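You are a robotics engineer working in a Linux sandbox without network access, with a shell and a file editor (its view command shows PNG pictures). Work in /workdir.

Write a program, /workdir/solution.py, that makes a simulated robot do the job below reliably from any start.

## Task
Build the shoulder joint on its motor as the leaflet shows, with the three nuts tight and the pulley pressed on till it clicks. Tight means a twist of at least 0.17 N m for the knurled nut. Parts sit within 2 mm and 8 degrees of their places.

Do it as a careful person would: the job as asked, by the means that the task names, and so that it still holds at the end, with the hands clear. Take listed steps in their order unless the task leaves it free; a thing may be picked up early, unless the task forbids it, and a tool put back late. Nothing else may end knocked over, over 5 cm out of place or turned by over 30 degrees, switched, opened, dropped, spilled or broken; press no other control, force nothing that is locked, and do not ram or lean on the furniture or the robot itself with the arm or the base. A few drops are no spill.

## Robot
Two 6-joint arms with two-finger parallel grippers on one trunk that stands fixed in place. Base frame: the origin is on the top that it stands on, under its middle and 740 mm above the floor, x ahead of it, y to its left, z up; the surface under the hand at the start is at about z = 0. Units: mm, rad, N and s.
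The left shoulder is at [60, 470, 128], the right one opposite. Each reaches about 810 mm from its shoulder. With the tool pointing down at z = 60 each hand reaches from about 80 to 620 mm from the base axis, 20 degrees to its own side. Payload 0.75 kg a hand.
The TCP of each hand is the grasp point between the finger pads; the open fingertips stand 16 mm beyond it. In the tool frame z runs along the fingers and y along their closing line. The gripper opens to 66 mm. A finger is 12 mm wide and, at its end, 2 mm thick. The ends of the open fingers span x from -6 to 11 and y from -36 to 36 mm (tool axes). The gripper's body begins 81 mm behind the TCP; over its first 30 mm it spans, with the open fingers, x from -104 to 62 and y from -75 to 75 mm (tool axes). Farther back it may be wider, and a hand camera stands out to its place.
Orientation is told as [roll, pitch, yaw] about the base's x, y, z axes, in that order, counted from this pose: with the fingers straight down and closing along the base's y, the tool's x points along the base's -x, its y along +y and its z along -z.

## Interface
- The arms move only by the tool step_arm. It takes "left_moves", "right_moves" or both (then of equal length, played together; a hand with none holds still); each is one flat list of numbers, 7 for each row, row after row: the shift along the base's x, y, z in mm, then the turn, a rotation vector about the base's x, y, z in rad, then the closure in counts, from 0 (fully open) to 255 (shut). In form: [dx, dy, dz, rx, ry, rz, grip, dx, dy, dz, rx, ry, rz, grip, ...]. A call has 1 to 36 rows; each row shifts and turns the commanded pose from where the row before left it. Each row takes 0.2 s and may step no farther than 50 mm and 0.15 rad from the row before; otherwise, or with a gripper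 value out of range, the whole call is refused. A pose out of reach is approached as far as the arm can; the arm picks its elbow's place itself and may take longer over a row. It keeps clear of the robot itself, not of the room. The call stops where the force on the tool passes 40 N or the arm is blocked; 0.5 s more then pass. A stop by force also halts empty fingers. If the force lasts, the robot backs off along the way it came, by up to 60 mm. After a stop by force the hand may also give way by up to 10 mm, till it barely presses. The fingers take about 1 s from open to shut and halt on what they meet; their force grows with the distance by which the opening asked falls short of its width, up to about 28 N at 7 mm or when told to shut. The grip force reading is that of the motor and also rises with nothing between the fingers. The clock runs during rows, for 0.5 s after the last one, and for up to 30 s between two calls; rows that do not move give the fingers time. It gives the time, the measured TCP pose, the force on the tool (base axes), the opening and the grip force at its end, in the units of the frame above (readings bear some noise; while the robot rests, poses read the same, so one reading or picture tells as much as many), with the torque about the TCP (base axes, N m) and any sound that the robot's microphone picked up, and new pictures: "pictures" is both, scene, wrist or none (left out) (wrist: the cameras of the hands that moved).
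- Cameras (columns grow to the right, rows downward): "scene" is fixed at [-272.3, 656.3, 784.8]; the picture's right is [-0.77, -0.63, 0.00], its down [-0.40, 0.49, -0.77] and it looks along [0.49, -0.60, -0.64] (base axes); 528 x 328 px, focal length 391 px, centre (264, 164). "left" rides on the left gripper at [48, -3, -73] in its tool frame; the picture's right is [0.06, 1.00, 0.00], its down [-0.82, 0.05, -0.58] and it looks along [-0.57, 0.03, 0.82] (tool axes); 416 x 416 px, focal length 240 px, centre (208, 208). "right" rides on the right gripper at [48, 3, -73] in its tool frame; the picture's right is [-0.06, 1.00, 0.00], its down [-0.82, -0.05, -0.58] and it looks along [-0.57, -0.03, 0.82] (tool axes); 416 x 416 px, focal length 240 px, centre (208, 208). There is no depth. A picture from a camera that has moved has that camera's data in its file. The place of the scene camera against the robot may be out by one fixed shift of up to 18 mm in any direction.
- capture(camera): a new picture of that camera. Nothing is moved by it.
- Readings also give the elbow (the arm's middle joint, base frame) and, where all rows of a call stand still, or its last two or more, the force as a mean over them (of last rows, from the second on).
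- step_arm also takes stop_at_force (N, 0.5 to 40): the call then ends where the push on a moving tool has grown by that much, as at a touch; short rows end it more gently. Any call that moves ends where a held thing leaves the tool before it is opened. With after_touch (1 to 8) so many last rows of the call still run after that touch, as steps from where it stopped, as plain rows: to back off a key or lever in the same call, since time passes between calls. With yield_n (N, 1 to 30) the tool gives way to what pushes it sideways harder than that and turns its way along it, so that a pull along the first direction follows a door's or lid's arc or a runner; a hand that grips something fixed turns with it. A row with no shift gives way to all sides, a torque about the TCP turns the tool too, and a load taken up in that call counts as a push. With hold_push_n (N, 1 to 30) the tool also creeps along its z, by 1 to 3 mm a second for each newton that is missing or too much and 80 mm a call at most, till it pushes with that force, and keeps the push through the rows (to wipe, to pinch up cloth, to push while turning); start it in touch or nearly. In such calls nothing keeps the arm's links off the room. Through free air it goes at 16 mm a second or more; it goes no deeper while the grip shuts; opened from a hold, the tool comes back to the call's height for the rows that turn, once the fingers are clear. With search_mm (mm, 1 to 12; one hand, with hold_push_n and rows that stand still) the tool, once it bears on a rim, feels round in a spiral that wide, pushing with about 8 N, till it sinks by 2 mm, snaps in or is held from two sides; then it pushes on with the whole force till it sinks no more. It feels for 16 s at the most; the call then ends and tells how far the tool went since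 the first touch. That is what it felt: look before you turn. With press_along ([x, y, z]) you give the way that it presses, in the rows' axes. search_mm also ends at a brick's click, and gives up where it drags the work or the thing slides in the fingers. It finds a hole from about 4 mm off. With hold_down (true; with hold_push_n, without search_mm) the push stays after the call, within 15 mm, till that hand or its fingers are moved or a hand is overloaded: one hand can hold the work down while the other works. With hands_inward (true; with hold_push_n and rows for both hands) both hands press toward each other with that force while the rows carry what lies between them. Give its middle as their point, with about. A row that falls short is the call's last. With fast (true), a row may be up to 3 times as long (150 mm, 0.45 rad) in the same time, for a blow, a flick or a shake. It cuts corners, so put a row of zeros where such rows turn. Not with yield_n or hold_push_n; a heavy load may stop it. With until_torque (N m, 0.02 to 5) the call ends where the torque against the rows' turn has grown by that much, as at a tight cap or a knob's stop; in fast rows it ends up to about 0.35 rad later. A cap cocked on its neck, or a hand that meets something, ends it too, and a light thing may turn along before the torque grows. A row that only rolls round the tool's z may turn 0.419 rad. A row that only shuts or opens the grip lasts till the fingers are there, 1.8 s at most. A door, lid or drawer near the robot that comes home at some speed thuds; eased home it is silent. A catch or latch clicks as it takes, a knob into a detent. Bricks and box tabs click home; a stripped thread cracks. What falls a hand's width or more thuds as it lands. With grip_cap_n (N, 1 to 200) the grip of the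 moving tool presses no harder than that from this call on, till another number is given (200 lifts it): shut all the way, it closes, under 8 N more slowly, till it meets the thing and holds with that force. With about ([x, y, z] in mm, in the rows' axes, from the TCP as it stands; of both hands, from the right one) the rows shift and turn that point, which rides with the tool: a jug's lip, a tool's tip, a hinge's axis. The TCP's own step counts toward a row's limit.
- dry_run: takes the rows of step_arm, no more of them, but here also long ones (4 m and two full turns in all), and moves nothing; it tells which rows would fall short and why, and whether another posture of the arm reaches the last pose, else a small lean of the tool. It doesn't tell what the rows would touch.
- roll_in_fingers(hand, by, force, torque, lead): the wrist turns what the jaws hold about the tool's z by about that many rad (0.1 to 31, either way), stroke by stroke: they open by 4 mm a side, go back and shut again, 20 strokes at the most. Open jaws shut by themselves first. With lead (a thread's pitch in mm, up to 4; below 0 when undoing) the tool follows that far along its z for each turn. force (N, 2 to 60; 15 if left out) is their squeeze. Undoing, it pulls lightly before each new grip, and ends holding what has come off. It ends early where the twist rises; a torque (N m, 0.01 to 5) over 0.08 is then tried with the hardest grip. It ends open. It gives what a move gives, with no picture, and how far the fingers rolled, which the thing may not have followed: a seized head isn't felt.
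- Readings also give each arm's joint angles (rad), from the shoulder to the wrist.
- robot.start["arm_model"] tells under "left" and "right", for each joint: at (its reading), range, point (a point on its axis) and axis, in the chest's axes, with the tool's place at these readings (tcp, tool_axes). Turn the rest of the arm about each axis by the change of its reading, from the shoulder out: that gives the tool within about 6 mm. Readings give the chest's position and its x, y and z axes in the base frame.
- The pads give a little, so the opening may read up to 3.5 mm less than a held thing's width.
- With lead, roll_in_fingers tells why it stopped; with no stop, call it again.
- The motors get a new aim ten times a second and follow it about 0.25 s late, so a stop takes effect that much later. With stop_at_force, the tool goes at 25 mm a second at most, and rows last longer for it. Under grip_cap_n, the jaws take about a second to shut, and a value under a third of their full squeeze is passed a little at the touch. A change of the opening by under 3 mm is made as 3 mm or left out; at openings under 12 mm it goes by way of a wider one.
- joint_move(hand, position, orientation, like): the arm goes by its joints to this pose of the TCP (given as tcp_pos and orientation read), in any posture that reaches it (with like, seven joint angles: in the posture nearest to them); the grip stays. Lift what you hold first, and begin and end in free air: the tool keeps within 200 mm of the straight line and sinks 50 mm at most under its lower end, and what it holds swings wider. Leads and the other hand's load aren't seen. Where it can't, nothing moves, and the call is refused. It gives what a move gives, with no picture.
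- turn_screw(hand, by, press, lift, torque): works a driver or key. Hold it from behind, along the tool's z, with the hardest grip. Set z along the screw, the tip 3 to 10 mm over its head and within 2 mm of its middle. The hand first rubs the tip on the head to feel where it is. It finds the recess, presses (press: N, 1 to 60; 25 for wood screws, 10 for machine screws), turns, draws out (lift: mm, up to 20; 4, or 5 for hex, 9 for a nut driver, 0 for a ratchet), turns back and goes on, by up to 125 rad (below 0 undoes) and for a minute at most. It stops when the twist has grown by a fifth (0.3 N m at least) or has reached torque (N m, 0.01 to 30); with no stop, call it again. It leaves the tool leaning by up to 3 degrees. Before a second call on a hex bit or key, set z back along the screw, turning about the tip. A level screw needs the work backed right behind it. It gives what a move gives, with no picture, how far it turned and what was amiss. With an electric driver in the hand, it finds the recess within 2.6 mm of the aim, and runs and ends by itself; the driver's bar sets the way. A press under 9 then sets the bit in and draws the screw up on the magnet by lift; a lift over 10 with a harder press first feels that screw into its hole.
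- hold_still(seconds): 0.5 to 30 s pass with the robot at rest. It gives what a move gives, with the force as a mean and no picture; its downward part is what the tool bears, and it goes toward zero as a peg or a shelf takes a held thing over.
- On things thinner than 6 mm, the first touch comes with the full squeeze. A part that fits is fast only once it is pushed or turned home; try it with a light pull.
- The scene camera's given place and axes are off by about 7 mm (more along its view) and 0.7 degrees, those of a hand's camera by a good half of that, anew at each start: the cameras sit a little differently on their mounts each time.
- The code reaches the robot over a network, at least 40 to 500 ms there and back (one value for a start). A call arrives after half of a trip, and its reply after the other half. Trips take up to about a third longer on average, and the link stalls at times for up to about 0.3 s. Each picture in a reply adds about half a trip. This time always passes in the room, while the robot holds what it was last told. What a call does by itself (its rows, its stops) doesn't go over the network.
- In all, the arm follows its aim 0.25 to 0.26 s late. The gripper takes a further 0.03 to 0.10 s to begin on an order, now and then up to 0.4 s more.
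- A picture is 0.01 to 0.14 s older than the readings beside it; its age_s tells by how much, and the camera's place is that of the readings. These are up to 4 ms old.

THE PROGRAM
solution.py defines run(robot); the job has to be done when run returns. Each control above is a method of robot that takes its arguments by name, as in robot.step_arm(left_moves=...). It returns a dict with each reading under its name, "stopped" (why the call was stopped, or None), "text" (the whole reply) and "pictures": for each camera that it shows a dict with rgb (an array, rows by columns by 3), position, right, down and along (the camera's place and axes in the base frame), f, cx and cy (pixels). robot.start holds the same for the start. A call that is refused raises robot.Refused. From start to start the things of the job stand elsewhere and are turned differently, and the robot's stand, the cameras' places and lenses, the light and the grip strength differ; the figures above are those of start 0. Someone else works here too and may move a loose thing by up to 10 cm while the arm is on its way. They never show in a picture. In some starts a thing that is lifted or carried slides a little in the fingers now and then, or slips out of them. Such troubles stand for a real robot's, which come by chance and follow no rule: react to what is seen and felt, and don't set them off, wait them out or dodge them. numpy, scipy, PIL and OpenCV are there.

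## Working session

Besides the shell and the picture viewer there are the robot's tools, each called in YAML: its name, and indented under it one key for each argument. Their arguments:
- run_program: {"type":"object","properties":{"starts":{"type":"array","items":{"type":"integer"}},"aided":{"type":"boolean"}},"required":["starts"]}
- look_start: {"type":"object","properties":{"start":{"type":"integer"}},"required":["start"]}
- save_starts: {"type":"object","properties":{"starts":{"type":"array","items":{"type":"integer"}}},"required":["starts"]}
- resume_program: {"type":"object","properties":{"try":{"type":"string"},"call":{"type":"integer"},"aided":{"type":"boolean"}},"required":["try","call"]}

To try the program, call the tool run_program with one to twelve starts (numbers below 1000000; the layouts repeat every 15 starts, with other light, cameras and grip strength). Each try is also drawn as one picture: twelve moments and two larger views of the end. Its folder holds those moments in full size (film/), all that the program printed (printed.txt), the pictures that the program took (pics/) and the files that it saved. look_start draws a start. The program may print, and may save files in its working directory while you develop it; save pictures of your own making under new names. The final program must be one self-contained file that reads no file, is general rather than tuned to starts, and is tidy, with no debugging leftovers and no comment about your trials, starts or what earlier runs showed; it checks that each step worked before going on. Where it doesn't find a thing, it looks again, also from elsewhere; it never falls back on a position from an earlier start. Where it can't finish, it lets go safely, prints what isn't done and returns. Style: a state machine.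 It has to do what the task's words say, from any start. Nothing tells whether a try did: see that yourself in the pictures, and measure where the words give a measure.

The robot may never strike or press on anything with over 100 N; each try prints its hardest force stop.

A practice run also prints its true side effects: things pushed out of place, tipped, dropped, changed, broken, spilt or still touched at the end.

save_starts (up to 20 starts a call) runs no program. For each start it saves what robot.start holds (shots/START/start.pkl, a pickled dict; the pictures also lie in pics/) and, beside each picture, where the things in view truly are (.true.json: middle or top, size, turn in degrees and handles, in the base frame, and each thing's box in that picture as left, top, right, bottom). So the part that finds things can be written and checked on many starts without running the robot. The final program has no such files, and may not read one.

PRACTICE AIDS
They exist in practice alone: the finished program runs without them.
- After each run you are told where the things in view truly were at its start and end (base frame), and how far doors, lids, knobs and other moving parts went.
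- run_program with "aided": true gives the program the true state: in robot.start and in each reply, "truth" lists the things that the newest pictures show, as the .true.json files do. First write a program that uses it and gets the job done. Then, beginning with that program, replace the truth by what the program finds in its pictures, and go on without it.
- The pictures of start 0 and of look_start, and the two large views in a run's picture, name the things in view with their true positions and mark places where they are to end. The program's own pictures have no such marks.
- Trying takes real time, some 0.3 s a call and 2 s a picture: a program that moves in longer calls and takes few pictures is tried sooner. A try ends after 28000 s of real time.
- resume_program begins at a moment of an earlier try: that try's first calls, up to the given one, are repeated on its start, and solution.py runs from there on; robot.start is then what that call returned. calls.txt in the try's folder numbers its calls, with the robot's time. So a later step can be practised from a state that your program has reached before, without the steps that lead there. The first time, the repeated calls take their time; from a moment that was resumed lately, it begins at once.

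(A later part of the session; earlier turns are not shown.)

View /workdir/tmp/m.png

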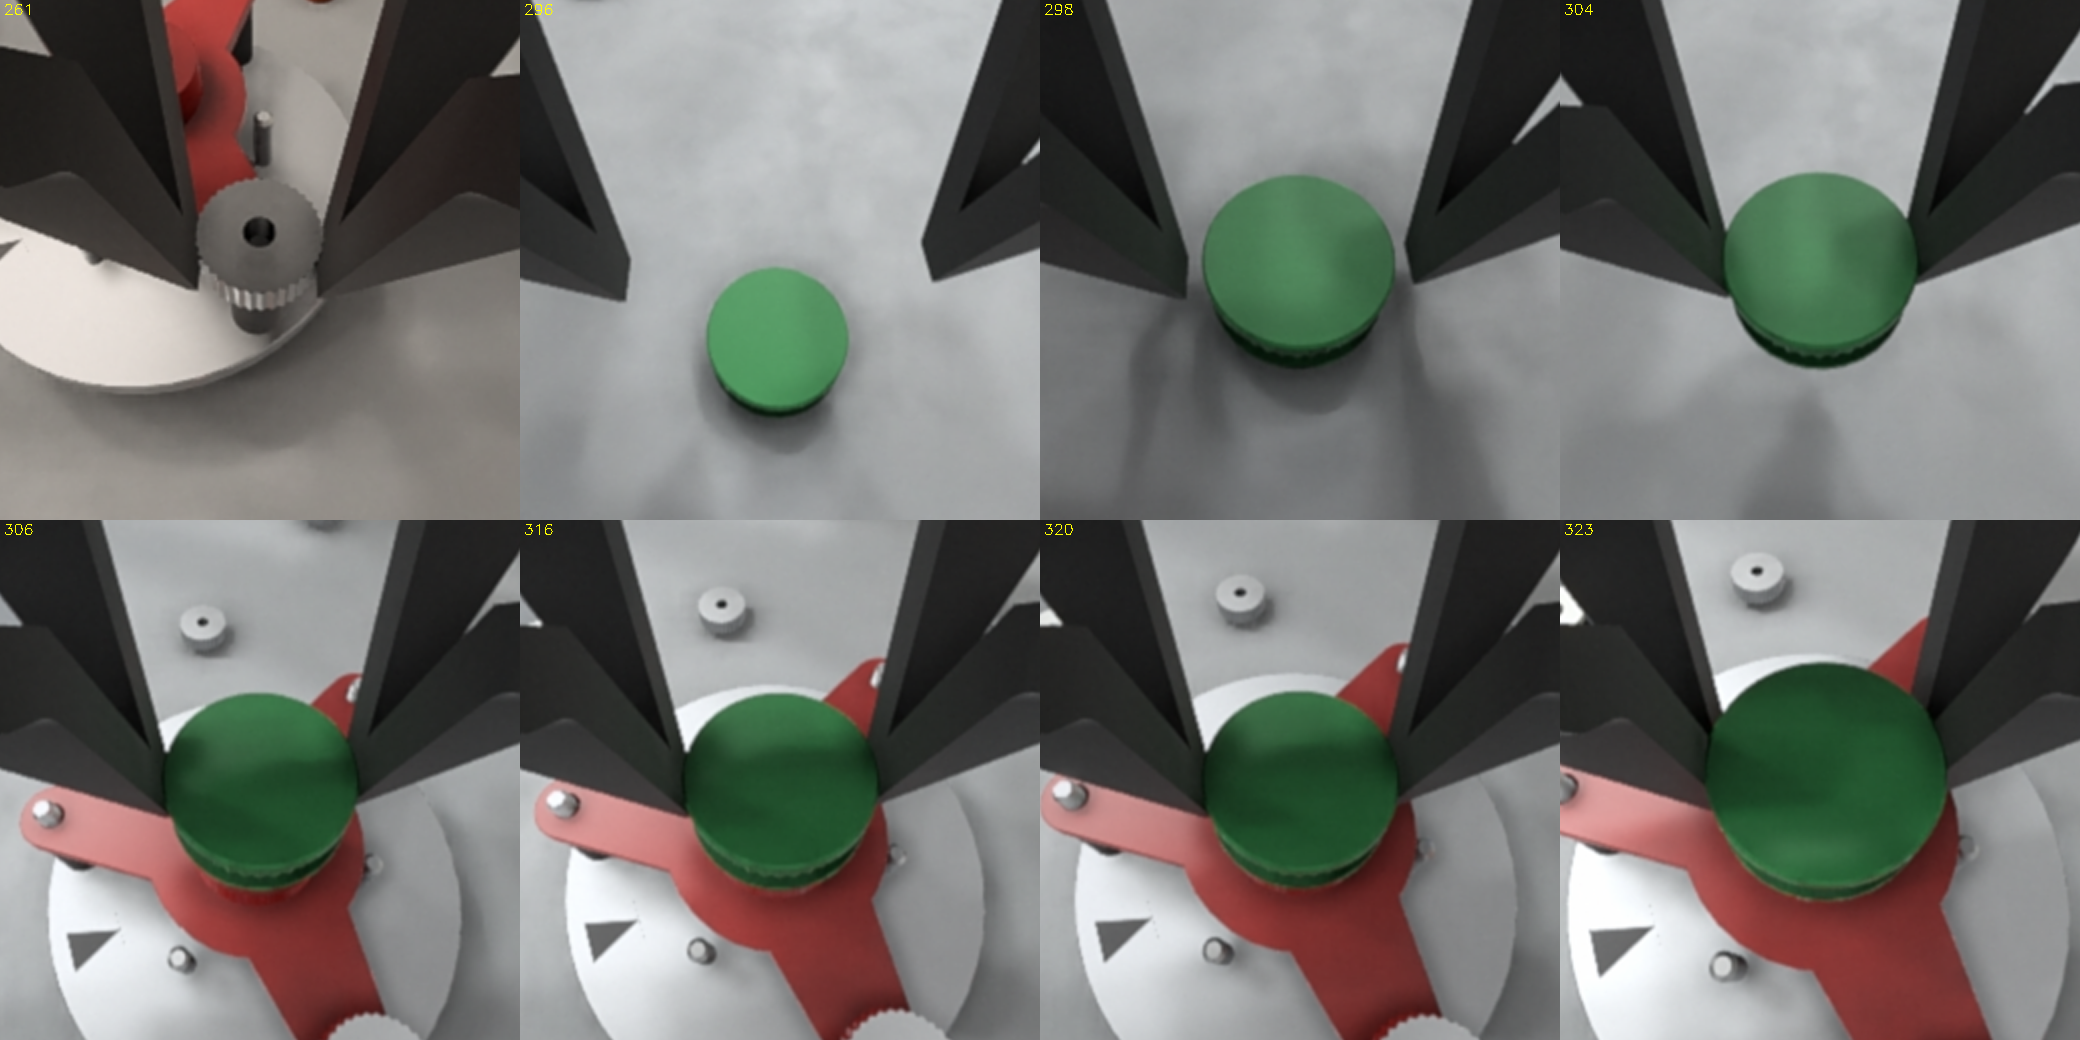

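```bash
cd /workdir/dev; ls -la . src; wc -l src/*; cat src/10_geom.py src/30_models.py src/40_arm.py
```

```text
.:
total 392
drwxr-xr-x 4 agent agent  4096 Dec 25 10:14 .
drwxr-xr-x 8 agent agent  4096 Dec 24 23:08 ..
-rw-r--r-- 1 agent agent  6214 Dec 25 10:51 _cfg.py
-rw-r--r-- 1 agent agent   639 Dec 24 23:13 a1.py
-rw-r--r-- 1 agent agent   950 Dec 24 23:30 a10.py
-rw-r--r-- 1 agent agent  1256 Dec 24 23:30 a11.py
-rw-r--r-- 1 agent agent  1416 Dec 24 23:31 a12.py
-rw-r--r-- 1 agent agent   792 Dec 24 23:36 a13.py
-rw-r--r-- 1 agent agent   732 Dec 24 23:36 a14.py
-rw-r--r-- 1 agent agent   425 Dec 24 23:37 a15.py
-rw-r--r-- 1 agent agent  2526 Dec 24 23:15 a2.py
-rw-r--r-- 1 agent agent   973 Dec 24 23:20 a3.py
-rw-r--r-- 1 agent agent  1106 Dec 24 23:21 a4.py
-rw-r--r-- 1 agent agent  2837 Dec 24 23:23 a5.py
-rw-r--r-- 1 agent agent  1903 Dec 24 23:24 a6.py
-rw-r--r-- 1 agent agent  1246 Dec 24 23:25 a7.py
-rw-r--r-- 1 agent agent  2247 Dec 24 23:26 a8.py
-rw-r--r-- 1 agent agent  1449 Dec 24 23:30 a9.py
-rwxr-xr-x 1 agent agent   223 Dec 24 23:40 build.sh
-rw-r--r-- 1 agent agent  1575 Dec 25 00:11 cal.py
-rw-r--r-- 1 agent agent  4480 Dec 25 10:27 devhooks.py
-rw-r--r-- 1 agent agent   583 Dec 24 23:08 e1.py
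-rw-r--r-- 1 agent agent   303 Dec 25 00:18 e10.py
-rw-r--r-- 1 agent agent  1688 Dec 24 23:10 e2.py
-rw-r--r-- 1 agent agent  1991 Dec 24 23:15 e3.py
-rw-r--r-- 1 agent agent  1141 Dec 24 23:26 e4.py
-rw-r--r-- 1 agent agent  3423 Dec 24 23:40 e5.py
-rw-r--r-- 1 agent agent  1592 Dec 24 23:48 e6.py
-rw-r--r-- 1 agent agent  1793 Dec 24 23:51 e7.py
-rw-r--r-- 1 agent agent  1340 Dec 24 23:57 e8.py
-rw-r--r-- 1 agent agent  3042 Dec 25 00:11 e9.py
-rw-r--r-- 1 agent agent   132 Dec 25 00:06 f1.py
-rw-r--r-- 1 agent agent   550 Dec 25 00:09 f2.py
-rw-r--r-- 1 agent agent  1556 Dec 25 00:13 f3.py
-rw-r--r-- 1 agent agent   661 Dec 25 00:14 f4.py
-rw-r--r-- 1 agent agent   216 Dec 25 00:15 f5.py
-rw-r--r-- 1 agent agent  1137 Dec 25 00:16 f6.py
-rw-r--r-- 1 agent agent   889 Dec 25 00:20 f7.py
-rw-r--r-- 1 agent agent   875 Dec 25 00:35 f8.py
-rw-r--r-- 1 agent agent   713 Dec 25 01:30 g1.py
-rw-r--r-- 1 agent agent  1273 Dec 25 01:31 g2.py
-rw-r--r-- 1 agent agent   701 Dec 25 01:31 g3.py
-rw-r--r-- 1 agent agent  1948 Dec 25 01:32 g4.py
-rw-r--r-- 1 agent agent   977 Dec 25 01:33 g5.py
-rw-r--r-- 1 agent agent  1785 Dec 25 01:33 g6.py
-rw-r--r-- 1 agent agent   797 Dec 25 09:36 g7.py
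-rw-r--r-- 1 agent agent   820 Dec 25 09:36 g8.py
-rw-r--r-- 1 agent agent   955 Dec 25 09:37 h1.py
-rw-r--r-- 1 agent agent   912 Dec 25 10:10 h2.py
-rw-r--r-- 1 agent agent  1446 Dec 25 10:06 k1.py
-rw-r--r-- 1 agent agent   915 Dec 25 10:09 k2.py
-rw-r--r-- 1 agent agent  1031 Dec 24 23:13 kin.py
-rw-r--r-- 1 agent agent  2382 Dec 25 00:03 ld.py
-rw-r--r-- 1 agent agent 64348 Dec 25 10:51 lib.py
-rw-r--r-- 1 agent agent   997 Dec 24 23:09 mont.py
-rw-r--r-- 1 agent agent  3910 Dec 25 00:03 pf.py
-rw-r--r-- 1 agent agent  1437 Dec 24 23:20 plot.py
-rw-r--r-- 1 agent agent   557 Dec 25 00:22 res.py
drwxr-xr-x 2 agent agent  4096 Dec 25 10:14 src
drwxr-xr-x 2 agent agent  4096 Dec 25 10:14 src_019
-rw-r--r-- 1 agent agent   588 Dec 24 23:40 t1.py
-rw-r--r-- 1 agent agent   317 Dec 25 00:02 t10.py
-rw-r--r-- 1 agent agent  1027 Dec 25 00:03 t11.py
-rw-r--r-- 1 agent agent   827 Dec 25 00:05 t12.py
-rw-r--r-- 1 agent agent   475 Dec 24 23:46 t2.py
-rw-r--r-- 1 agent agent   485 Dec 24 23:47 t3.py
-rw-r--r-- 1 agent agent   497 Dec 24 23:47 t4.py
-rw-r--r-- 1 agent agent   665 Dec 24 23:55 t5.py
-rw-r--r-- 1 agent agent   838 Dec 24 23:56 t6.py
-rw-r--r-- 1 agent agent   628 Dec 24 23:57 t7.py
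-rw-r--r-- 1 agent agent  1167 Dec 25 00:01 t8.py
-rw-r--r-- 1 agent agent   211 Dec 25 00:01 t9.py
-rw-r--r-- 1 agent agent   331 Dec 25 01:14 tr.py
-rw-r--r-- 1 agent agent   407 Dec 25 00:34 v.py
-rw-r--r-- 1 agent agent  6776 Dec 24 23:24 vis0.py
-rw-r--r-- 1 agent agent  2288 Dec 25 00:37 x1.py
-rw-r--r-- 1 agent agent  2556 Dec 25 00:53 x2.py
-rw-r--r-- 1 agent agent  1837 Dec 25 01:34 x3.py
-rw-r--r-- 1 agent agent  2702 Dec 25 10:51 x4.py
-rw-r--r-- 1 agent agent  2540 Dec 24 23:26 xlib.py

src:
total 88
drwxr-xr-x 2 agent agent  4096 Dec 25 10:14 .
drwxr-xr-x 4 agent agent  4096 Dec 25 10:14 ..
-rw-r--r-- 1 agent agent  2066 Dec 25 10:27 10_geom.py
-rw-r--r-- 1 agent agent 11225 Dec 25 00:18 20_vision.py
-rw-r--r-- 1 agent agent  9023 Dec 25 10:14 30_models.py
-rw-r--r-- 1 agent agent 12479 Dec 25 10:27 40_arm.py
-rw-r--r-- 1 agent agent  4240 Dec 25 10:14 50_calib.py
-rw-r--r-- 1 agent agent  3340 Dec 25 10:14 60_find.py
-rw-r--r-- 1 agent agent  2102 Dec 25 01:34 70_plan.py
-rw-r--r-- 1 agent agent 19873 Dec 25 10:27 80_job.py
   97 src/10_geom.py
  227 src/20_vision.py
  177 src/30_models.py
  252 src/40_arm.py
   86 src/50_calib.py
   65 src/60_find.py
   48 src/70_plan.py
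  422 src/80_job.py
 1374 total
"""Builds the cycloidal shoulder joint on its motor, guided by the two wrist cameras."""
import cv2
import numpy as np
from scipy.spatial.transform import Rotation

PI = np.pi
norm = np.linalg.norm


class Trouble(Exception):
    """A step did not have the effect it should have; remedy is the state that can put it right, if one is known."""

    def __init__(self, what, remedy=None):
        super().__init__(what)
        self.remedy = remedy


# ---------------------------------------------------------------- geometry (mm, rad; poses are 4 x 4)

DOWN = np.diag([-1., 1., -1.])


def rot(v):
    return cv2.Rodrigues(np.array(v, float))[0]


def rotvec(R):
    return Rotation.from_matrix(R).as_rotvec()


def frame(at=(0, 0, 0), R=None):
    T = np.eye(4)
    T[:3, 3] = at
    if R is not None:
        T[:3, :3] = R
    return T


def inv(T):
    return frame(-T[:3, :3].T @ T[:3, 3], T[:3, :3].T)


def app(T, P):
    return np.asarray(P, float) @ T[:3, :3].T + T[:3, 3]


def bump(x):
    return frame(x[:3], rot(x[3:]))


def diff(T):
    return np.r_[T[:3, 3], rotvec(T[:3, :3])]


def upright(at, yaw=0.):
    return frame(at, rot([0, 0, yaw]))


def hanging(at, heading, pitch=0.):
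    """Pose of a tool with its fingers down and its camera looking along the heading."""
    return frame(at, rot([0, 0, heading]) @ rot([0, pitch, 0]) @ DOWN)


def raised(T, dz):
    return frame((0, 0, dz)) @ T


def yaw_of(T):
    return np.arctan2(-T[0, 1], T[1, 1])


def tilt_of(T):
    return np.arccos(min(1., abs(T[2, 2])))


def bearing(v):
    return np.arctan2(v[1], v[0])


def polar(r, angle, z=0.):
    return np.array([r * np.cos(angle), r * np.sin(angle), z])


def wrap(angle, period=2 * PI):
    return (angle + period / 2) % period - period / 2


def gap_xy(a, b):
    return norm(a[:2, 3] - b[:2, 3])


def least_squares(residual, x, rounds=6):
    for _ in range(rounds):
        r = residual(x)
        A = np.array([residual(x + 1e-5 * e) - r for e in np.eye(len(x))]).T / 1e-5
        x = x - np.linalg.lstsq(A, r, rcond=None)[0]
    return x


# ---------------------------------------------------------------- the things

PLATE = 43.6
PINS = [polar(35, k * PI / 3) for k in range(6)]
STUDS = [polar(58, k * 2 * PI / 3) for k in range(3)]


def motor_shape():
    """Origin in the middle of the plate's top; the triangle and the shaft's flat face -y."""
    shape = Shape().ring(67.52, -.29)
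    mark = [(0, -46.3, .37), (-5.85, -61.9, .37), (5.85, -61.9, .37)]
    for k in range(3):
        shape.line(mark[k], mark[k - 1], 16)
    for x, y, _ in PINS:
        shape.post(2.9, 0, 20.8, x, y).ring(2.9, 0, x, y).ring(1.75, 21.92, x, y)
    for x, y, _ in STUDS:
        shape.post(2.9, 0, 40.4, x, y).ring(2.9, 0, x, y).ring(2., 41.35, x, y)
    return shape.solid(4.5, 0, 26)


def finger_corners(gap, side, height):
    """The cross-section of a finger, so high above its tip, in the tool frame."""
    inner, outer = side * (gap / 2 + .1 * height), side * (gap / 2 + 1.55 + .457 * height)
    far, near, z = -1.08 - .36 * height, 8.88 + .192 * height, 16 - height
    return np.array([[far, inner, z], [near, inner, z], [near, outer, z], [far, outer, z]])


def finger_shape(gap):
    shape = Shape()
    for side in (-1, 1):
        tip = finger_corners(gap, side, 0)
        shape.line(tip[0], tip[1], 20)
        shape.line(tip[0], finger_corners(gap, side, 42)[0], 50)
        shape.line(tip[2], finger_corners(gap, side, 27)[2], 40)
    return shape


def rim_points(corners, n):
    return np.vstack([np.linspace(a, b, n, endpoint=False) for a, b in zip(corners, np.roll(corners, -1, 0))])


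def tool_points(gap):
    """Points on the outside of the fingers, the hand camera and the gripper's body."""
    fingers = [rim_points(finger_corners(gap, side, h), 5) for side in (-1, 1) for h in (*range(0, 44, 3), 55, 70)]
    camera = [(x, y, -64) for x in (38, 50, 62) for y in (-14, 0, 14)]
    body = [rim_points([(far, -30, z), (far, 30, z), (-35, 82, z), (35, 82, z), (62, 30, z), (62, -30, z), (35, -82, z), (-35, -82, z)], 4)
            for far, z in ((-70, -81), (-110, -108), (-125, -140))]
    return np.vstack(fingers + [camera] + body)


def pole_shape():
    """The post of the head camera, which stands between the arms and leans back."""
    shape = Shape().solid(50, 0, 60).solid(42, 60, 105)
    for z in range(105, 400, 25):
        shape.solid(24, z, z + 25, -.31 * (z - 68))
    return shape


def tube_shape(r, height, bore):
    return Shape().post(r, 0, height).ring(r, 0).ring(r, height).ring(bore, height)


def nut_shape():
    return Shape().post(12.2, 5.4, 14).ring(12.2, 5.4).ring(12.2, 14).ring(3.2, 14).solid(6, 0, 5.4)


def cam_shape(throw):
    """Origin on the bore's axis; the bore's flat and the white mark face -y."""
    flat = np.arccos(2.9 / 4.2)
    shape = Shape().post(9.47, 0, 8.5, throw).ring(9.47, 0, throw).ring(9.47, 8.5, throw)
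    shape.ring(4.2, 8.5, start=flat - PI / 2, end=1.5 * PI - flat)
    for side in (-1, 1):
        shape.line((side * 3, -2.9, 8.5), (side * 1.4, -2.9, 8.5), 2)
        shape.line((side * 1.1, -3.6, 8.7), (side * 1.1, -8.7, 8.7), 10)
    return shape


def disc_shape(holes):
    """A valley faces +x; the first of the five holes lies at the given angle."""
    t = np.arange(220) * 2 * PI / 220
    along = 1j * (35 * np.exp(1j * t) - 15 * np.exp(6j * t))
    rim = 35 * np.exp(1j * t) - 2.5 * np.exp(6j * t) + 6.76j * along / abs(along)
    shape = Shape().curve(np.c_[rim.real, rim.imag, 9 + 0 * t], np.c_[along.real, along.imag, 0 * t])
    for k in range(5):
        shape.ring(5.2, 9, *polar(18.05, holes + k * 2 * PI / 5)[:2])
        shape.solid(9, 0, 9, *polar(20.5, (2 * k + 1) * PI / 5)[:2])
    return shape.ring(9.6, 9).solid(25, 0, 9)


def hub_pins():
    """One of the five pins under the hub's flange lies on +x."""
    shape = Shape().solid(22.9, 20, 24)
    for k in range(5):
        shape.post(2.55, .5, 20, *polar(18, k * 2 * PI / 5)[:2])
    return shape


def hub_shape():
    shape = Shape().post(22.9, 20, 24).ring(22.9, 20).ring(22.9, 24)
    shape.post(10.9, 24, 44).ring(10.9, 24).ring(10.9, 44).solid(10, 44, 45)
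    return shape.post(5.87, 45, 53).ring(5.87, 45).ring(5.87, 53).solid(4.87, 53, 54)


def cover_shape():
    """One of the three arms lies on +x."""
    shape = Shape().post(17.9, 5, 17).ring(17.9, 17).ring(17.9, 5).ring(11.3, 17).solid(29.8, 0, 5)
    arm = Shape().ring(3.4, 5, 58).solid(8.9, 0, 5, 58)
    for z in (0, 5):
        arm.ring(8.9, z, 58, 0, -1.3, 1.3).ring(29.8, z, start=.55, end=2 * PI / 3 - .55)
        arm.line((26, 14.07, z), (58, 8.9, z), 25).line((26, -14.07, z), (58, -8.9, z), 25)
    for x in range(32, 56, 5):
        arm.solid(8.8 + (58 - x) * .16, 0, 5, x)
    for k in range(3):
        shape.add(arm, upright((0, 0, 0), k * 2 * PI / 3))
    return shape


class Kind:
    """A kind of part. Its origin is the lowest point of its axis."""

    def __init__(self, name, hand, shape, hues, level, rings, paint, width, bite, rest=0., period=0., throw=0., grips=None):
        self.name, self.hand, self.shape = name, hand, shape
        self.hues = hues                    # range of its hue in degrees, or None if it is grey
        self.level, self.rings = level, rings   # height and radii of the circles by which it is spotted
        self.paint = paint                  # radii between which its colour shows at that height
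        self.width, self.bite = width, bite     # where it is gripped: its width, and the fingertips' height
        self.rest = rest                    # its height where it lies ready
        self.period = period                # the turn after which it is the same again; 0 if it is round
        self.middle = np.array([throw, 0, 0])
        self.grips = grips                  # (heading, x, y) of its good grips, if not all are good
        self.height = max(solid[4] for solid in shape.solids)


ORANGE, BLUE = (11, 34), (190, 250)
LOBE_GRIPS = [(side * PI / 2, -2.2, 0) for side in (-1, 1)]
ORANGE_CAM = Kind('orange cam', 'left', cam_shape(2.5), ORANGE, 8.5, [9.5], (6, 8.5), 19, 2.5, period=2 * PI, throw=2.5)
BLUE_CAM = Kind('blue cam', 'left', cam_shape(-2.5), BLUE, 8.5, [9.5], (6, 8.5), 19, 2.5, period=2 * PI, throw=-2.5)
ROLLER = Kind('roller', 'left', tube_shape(6.4, 21, 3.25), (30, 65), 21, [6.4, 3.25], (4, 5.7), 13, 8, rest=8)
SLEEVE = Kind('sleeve', 'left', tube_shape(6.95, 29, 3.3), None, 29, [6.95, 3.3], (4, 6), 14, 15, rest=8)
WASHER = Kind('washer', 'left', tube_shape(13.6, 2.5, 4.4), None, 2.5, [13.6, 4.4], (6, 12), 27, -2.5, rest=16)
NUT = Kind('nut', 'left', nut_shape(), None, 14, [12.2, 3.2], (5, 11), 25, 4)
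ORANGE_DISC = Kind('orange disc', 'right', disc_shape(0), ORANGE, 9, [9.6], (11, 13), 57, 3.5, period=2 * PI / 5, grips=LOBE_GRIPS)
BLUE_DISC = Kind('blue disc', 'right', disc_shape(PI / 5), BLUE, 9, [9.6], (11, 13), 57, 3.5, period=2 * PI / 5, grips=LOBE_GRIPS)
HUB = Kind('hub', 'right', hub_shape(), None, 24, [22.9], (13, 21), 22, 28, period=2 * PI / 5)
COVER = Kind('cover', 'right', cover_shape(), (-15, 12), 17, [17.9, 11.3], (12.5, 16), 36, 8, period=2 * PI / 3)
PULLEY = Kind('pulley', 'right', Shape().post(20.05, 0, 13).ring(20.05, 0).ring(20.05, 13), (90, 170), 13, [20], (0, 17), 40, 3)
KINDS = [ORANGE_CAM, BLUE_CAM, ROLLER, SLEEVE, WASHER, NUT, ORANGE_DISC, BLUE_DISC, HUB, COVER, PULLEY]


class Step:
    """A part, its seat on the motor, and how it gets there.

    Its origin first meets something at the height entry, so far aside from the seat's axis.
    It then has to sink to each of the depths in turn, and is let go at the last."""

    def __init__(self, kind, seat, entry, depths, aside=(0, 0), turn=0., rock=None, lean=0., twist=0.):
        self.kind, self.seat = kind, upright(seat, turn)
        self.entry = np.array([seat[0] + aside[0], seat[1] + aside[1], entry], float)
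        self.goals = [np.array([*(seat if k else self.entry)[:2], z], float) for k, z in enumerate(depths)]
        self.rock = rock        # the direction in which it is rocked in, if one is better than the others
        self.lean = lean        # it starts tilted by so much, low in that direction
        self.twist = twist      # how far it is twisted to and fro where it sticks


STEPS = [Step(ORANGE_CAM, (0, 0, 0), 26, (23.3, 18.3, 1), (0, -.6), twist=.04)]
STEPS += [Step(ROLLER, pin, 22, (19.3, 4)) for pin in PINS]
STEPS += [Step(ORANGE_DISC, (2.5, 0, 0), 23.5, (22.3, 16.8, 6.3, 5.5), (-1.3, .75), rock=-PI / 6, lean=.1),
          Step(WASHER, (0, 0, 9), 26, (23.3, 18.3, 15)),
          Step(BLUE_CAM, (0, 0, 12), 26, (23.3, 18.3, 13), (0, -.6), twist=.04),
          Step(BLUE_DISC, (-2.5, 0, 12), 23.5, (22.3, 16.8, 15), (1.3, -.75), turn=PI, rock=5 * PI / 6, lean=.1),
          Step(HUB, (0, 0, 3), 21, (18.3, 6.3, 4), (-2, 0), rock=0., twist=.03)]
STEPS += [Step(SLEEVE, stud, 41.4, (38.7, 26, 6)) for stud in STUDS]
STEPS += [Step(COVER, (0, 0, 29), 48, (44.5, 38.7, 30), twist=.015)]
STEPS += [Step(NUT, stud + (0, 0, 34), 41.4, (39.6,)) for stud in STUDS]
STEPS += [Step(PULLEY, (0, 0, 48), 57, (55.5,))]


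# ---------------------------------------------------------------- an arm

JOINTS = [0, 1, 3, 4, 5, 6]
FINE = [1, 3, 4, 5]
TRIM = np.array([[8, 15, 15, 6, 6, 6], [3, 6, 5, 2, 2, 3]]) / 1000
STIFFNESS = np.array([220, 220, 220, 15, 15, 10])     # N m for each rad that a joint lags behind its aim
REACH = 603.
WALL = -515.    # the right elbow has to stay on this side of the wall


class Arm:
    """Moves one tool to true poses: corrects the joints' zero errors and leads their friction."""

    def __init__(self, robot, hand):
        self.robot, self.hand = robot, hand
        start = robot.start
        model, chest = start['arm_model'][hand], np.round(start['chest position'])
        self.q0 = np.array(model['at'])[JOINTS]
        self.pivots = np.array(model['point'])[JOINTS] + chest
        self.axes = np.array([a / norm(a) for a in np.array(model['axis'])[JOINTS]])
        self.tool0 = frame(model['tcp'] + chest, Rotation.from_matrix(np.transpose(model['tool_axes'])).as_matrix())
        self.shoulder = self.pivots[1]
        self.wrist = app(inv(self.tool0), self.pivots[4])
        self.zero = np.zeros(6)
        self.trim = np.zeros((2, 6))
        self.counts = self.clicks = 0
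        self.take(start)
        shot = start['pictures'][hand]
        axes = Rotation.from_matrix(np.transpose([shot['right'], shot['down'], shot['along']])).as_matrix()
        self.mount = self.given_mount = inv(self.reading) @ frame(shot['position'], axes)
        self.aim, self.astray = self.reading, True
        self.motor, self.stock = None, []

    def chain(self, q):
        """The tool's pose at these joint angles, and its Jacobian."""
        T, pivots, axes = np.eye(4), [], []
        for pivot, axis, angle in zip(self.pivots, self.axes, q - self.q0):
            pivots.append(app(T, pivot))
            axes.append(T[:3, :3] @ axis)
            R = rot(axis * angle)
            T = T @ frame(pivot - R @ pivot, R)
        T, self.elbow = T @ self.tool0, pivots[2]
        return T, np.vstack([np.cross(axes, T[:3, 3] - pivots).T, np.transpose(axes)])

    def solve(self, T, q):
        for _ in range(40):
            now, jacobian = self.chain(q)
            step = np.linalg.solve(jacobian, np.r_[T[:3, 3] - now[:3, 3], rotvec(T[:3, :3] @ now[:3, :3].T)])
            q = q + step * min(1, .25 / (abs(step).max() + 1e-12))
            if abs(step).max() < 1e-4:
                return q
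        raise Trouble('a pose is out of reach')

    def take(self, reply):
        def value(name):
            return np.array(reply[f'{self.hand}_{name}'], float)
        self.reply = reply
        self.reading = frame(value('tcp_pos'), Rotation.from_euler('xyz', value('orientation')).as_matrix() @ DOWN)
        self.q = value('joint angles')[JOINTS]
        if self.q[2] > .3:
            self.q = self.solve(self.reading, self.q)
        self.gap = float(value('finger_gap'))
        self.clicks += 'click' in reply.get('text', '')

    @property
    def pose(self):
        return self.chain(self.q + self.zero)[0]

    def spare(self, T):
        """How much farther than to pose T the arm could stretch."""
        return REACH - norm(app(T, self.wrist) - self.shoulder)

    def heading(self, at):
        return bearing(np.asarray(at)[:2] - self.shoulder[:2])

    def joints(self, T, q=None):
        """The joint readings at which the tool truly has pose T."""
        if q is None:
            heading = self.heading(T[:3, 3])
            q = np.array([heading * self.axes[0, 2], 0, 1.6, 0, 1.5, wrap(heading - yaw_of(T)) * self.axes[0, 2]])
        return self.solve(T, q + self.zero) - self.zero

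    def passable(self, T, q):
        """Joint readings for pose T, leaning the tool where it is too far or the elbow would meet the wall."""
        axis = polar(.01 if self.spare(T) > 100 else -.01, self.heading(T[:3, 3]) + PI / 2)
        for k in range(60):
            leaning = frame(T[:3, 3], rot(k * axis) @ T[:3, :3])
            if self.spare(leaning) > 0:
                q = self.joints(leaning, q)
                if self.elbow[1] > WALL:
                    return q
        raise Trouble('a pose is out of reach')

    def lead(self, q, way):
        """The aim that takes each joint to q going the given way (1 or -1), or that leaves it there (0)."""
        reach = norm((app(self.chain(q)[0], self.wrist) - self.shoulder)[:2])
        sag = np.array([0, 6.7 - .057 * reach, -10, 0, 0, 0]) / 1000 + self.trim[0]
        friction = np.array([4.5, .7 + .026 * reach, 8.5, 2.7, 3, 4]) / 1000 + self.trim[1]
        return self.chain(q + sag + way * friction)[0]

    def learn(self, goal, way):
        """Corrects the sag and friction by how far the joints fell short in free air."""
        short = .15 * abs(way) * np.clip(goal - self.q, -.006, .006)
        self.trim = np.clip(self.trim + [short, .4 * short * way], -TRIM, TRIM)

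    def between(self, A, B, ease):
        """Poses from A to B, swinging round the shoulder and slowing down towards the end."""
        def split(T):
            v, heading = T[:3, 3] - self.shoulder, self.heading(T[:3, 3])
            lean = rotvec(rot([0, 0, -yaw_of(T)]) @ T[:3, :3] @ DOWN)
            return np.r_[heading, norm(v[:2]), v[2], wrap(yaw_of(T) - heading), lean]
        a, b = split(A), split(B)
        d = b - a
        length = max(norm([d[0] * max(a[1], b[1]), d[1], d[2]]), 280 * norm(np.r_[d[0] + d[3], d[4:]]), 280 * abs(d[3]), 1e-6)
        marks, step = [0.], 1.5 if ease else 20.
        while marks[-1] + 1.3 * step < length:
            marks.append(marks[-1] + step)
            step = min(2.2 * step, 30., max(8., .7 * (length - marks[-1])))
        for mark in marks[::-1]:
            c = b - d * mark / length
            yield frame(self.shoulder + polar(c[1], c[0], c[2]), rot([0, 0, c[0] + c[3]]) @ rot(c[4:]) @ DOWN)

    def play(self, rows, look=False, **options):
        """Runs rows of six numbers and keeps track of the commanded pose."""
        while rows:
            batch, rows = rows[:36], rows[36:]
            if look and not rows:
                options['pictures'] = 'wrist'
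            moves = [float(v) for row in batch for v in (*row, self.counts)]
            self.take(self.robot.step_arm(**{self.hand + '_moves': moves}, **options))
            for row in batch:
                self.aim = frame(self.aim[:3, 3] + row[:3], rot(row[3:]) @ self.aim[:3, :3])
            if self.reply['stopped'] or 'out of reach' in self.reply['text']:
                self.aim, self.astray = self.reading, True
                raise Trouble(f"the {self.hand} arm stopped short ({self.reply['stopped'] or 'out of reach'})")

    def send(self, aims, **options):
        """Commands these poses in turn; shifts are whole tenths of a millimetre, as the robot takes them."""
        rows, at, R = [], self.aim[:3, 3], self.aim[:3, :3]
        for aim in aims:
            turn, R = rotvec(aim[:3, :3] @ R.T), aim[:3, :3]
            n = int(max(norm(aim[:3, 3] - at) / 49, norm(turn) / .145)) + 1
            for left in range(n, 0, -1):
                shift = np.round((aim[:3, 3] - at) / left, 1)
                rows.append(np.r_[shift, turn / n])
                at = at + shift
        self.play(rows, **options)

    def jump(self, T):
        """Goes by the joints to a pose in free air; after that the commanded pose is known again."""
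        at, angles = T[:3, 3].round(1), Rotation.from_matrix(T[:3, :3] @ DOWN).as_euler('xyz').round(3)
        like = np.insert(self.joints(T), 2, 0.).tolist()
        self.take(self.robot.joint_move(hand=self.hand, position=at.tolist(), orientation=angles.tolist(), like=like))
        self.aim, self.astray = frame(at, Rotation.from_euler('xyz', angles).as_matrix() @ DOWN), False

    def plan(self, poses):
        """The aims for a way through these poses, the joints at its end and the way each last moved."""
        q, last, aims, way = self.q, self.pose, [], np.zeros(6)
        for k, pose in enumerate(poses):
            for T in self.between(last, pose, k == len(poses) - 1):
                new = self.passable(T, q)
                moving = abs(new - q) > 4e-4
                way, q = np.where(moving, np.sign(new - q), way), np.where(moving, new, q)
                aims.append(self.lead(q, way))
            last = pose
        return aims, q, way

    def reaches(self, *poses):
        try:
            aims = self.plan(poses)[0]
        except Trouble:
            return False
        rows, last = [], self.aim
        for aim in aims[::-(len(aims) // 12 + 1)][::-1]:
            rows += [*(aim[:3, 3] - last[:3, 3]), *rotvec(aim[:3, :3] @ last[:3, :3].T), self.counts]
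            last = aim
        return 'short' not in self.robot.dry_run(**{self.hand + '_moves': [float(v) for v in rows]})['text']

    def move(self, *poses, look=False, free=True, **options):
        """Goes through the poses; in free air it learns the friction from where it ends."""
        aims, q, way = self.plan(poses)
        self.send(aims + aims[-1:], look=look, **options)
        if free:
            self.learn(q, way)

    def nudge(self, offsets, **options):
        """Moves single joints by these offsets from where they are, while friction holds the others."""
        aims, last, way = [], np.zeros(6), np.zeros(6)
        for offset in offsets:
            way = np.where(offset == last, way, np.sign(offset - last))
            aims.append(self.lead(self.q + offset, way))
            last = offset
        self.send(aims + aims[-1:], **options)

    def roll(self, angle, step=.4, **options):
        """Turns the last joint alone, clockwise from above; returns the twist that it is left with."""
        n = int(abs(angle) / step) + 1
        self.play([np.r_[0, 0, 0, self.aim[:3, 2] * angle / n]] * n + [np.zeros(6)], **options)
        return abs(self.solve(self.aim, self.q)[5] - self.q[5]) * STIFFNESS[5]

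    def push(self, force, point, **options):
        """Presses a point of the tool straight down with about this force."""
        now, jacobian = self.chain(self.q + self.zero)
        lever = jacobian[2] + np.cross(jacobian[3:].T, now[:3, :3] @ point)[:, 2]
        offset = -force * lever / 1000 / STIFFNESS * (abs(lever) > 2)
        self.nudge([offset * share for share in (.25, .5, .7, .85, 1, 1)], **options)

    def miss(self, pose, point=(0, 0, 16)):
        return app(pose, point) - app(self.pose, point)

    def fine_steps(self, point):
        """Joint steps that shift a point of the tool by 1 mm along x, y and z and turn it about z.

        They use only the shoulder's lift and the wrist, which have the least friction."""
        now, jacobian = self.chain(self.q + self.zero)
        shift = jacobian[:3] + np.cross(jacobian[3:].T, now[:3, :3] @ point).T
        steps = np.zeros((6, 4))
        steps[FINE] = np.linalg.inv(np.vstack([shift, jacobian[5]])[:, FINE])
        return steps

    def settle(self, pose, point, within, turn=1.):
        """Brings a point of the tool to its place, and the tool's turn with it."""
        for _ in range(8):
            miss = np.r_[self.miss(pose, point), rotvec(pose[:3, :3] @ self.pose[:3, :3].T)[2]]
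            if norm(miss[:2]) < within and abs(miss[2]) < .8 and abs(miss[3]) < turn:
                break
            step = self.fine_steps(point) @ (miss * [1, 1, abs(miss[2]) > .6, abs(miss[3]) > .6 * turn])
            step *= abs(step) > [1, 4e-4, 1, 2e-3 * within, 2e-3 * within, .5 * turn]
            goal = self.q + step
            self.nudge([step])
            self.learn(goal, np.sign(step))

    def grip(self, gap, **options):
        self.counts = float(np.clip((66.5 - gap) / .26, 0, 255))
        self.send([self.aim], **options)

    def picture(self, masked=True):
        if self.hand not in self.reply.get('pictures', {}):
            self.send([self.aim], look=True)
        tool = self.pose
        picture = Picture(self.reply['pictures'][self.hand], tool @ self.mount)
        for side in (-1, 1) * masked:
            picture.hide(app(tool, np.vstack([finger_corners(self.gap, side, h) for h in (0, 74)])))
        return picture

    def viewpoint(self, at, distance, roll=0., pitch=0., row=-35.):
        """The tool pose whose camera has this point so far away, so many pixels below its middle."""
        T = hanging((0, 0, 0), self.heading(at) + roll, pitch)
        ray = np.array([0, row / 240, 1])
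        return frame(at - app(T @ self.mount, ray / norm(ray) * distance)) @ T
```

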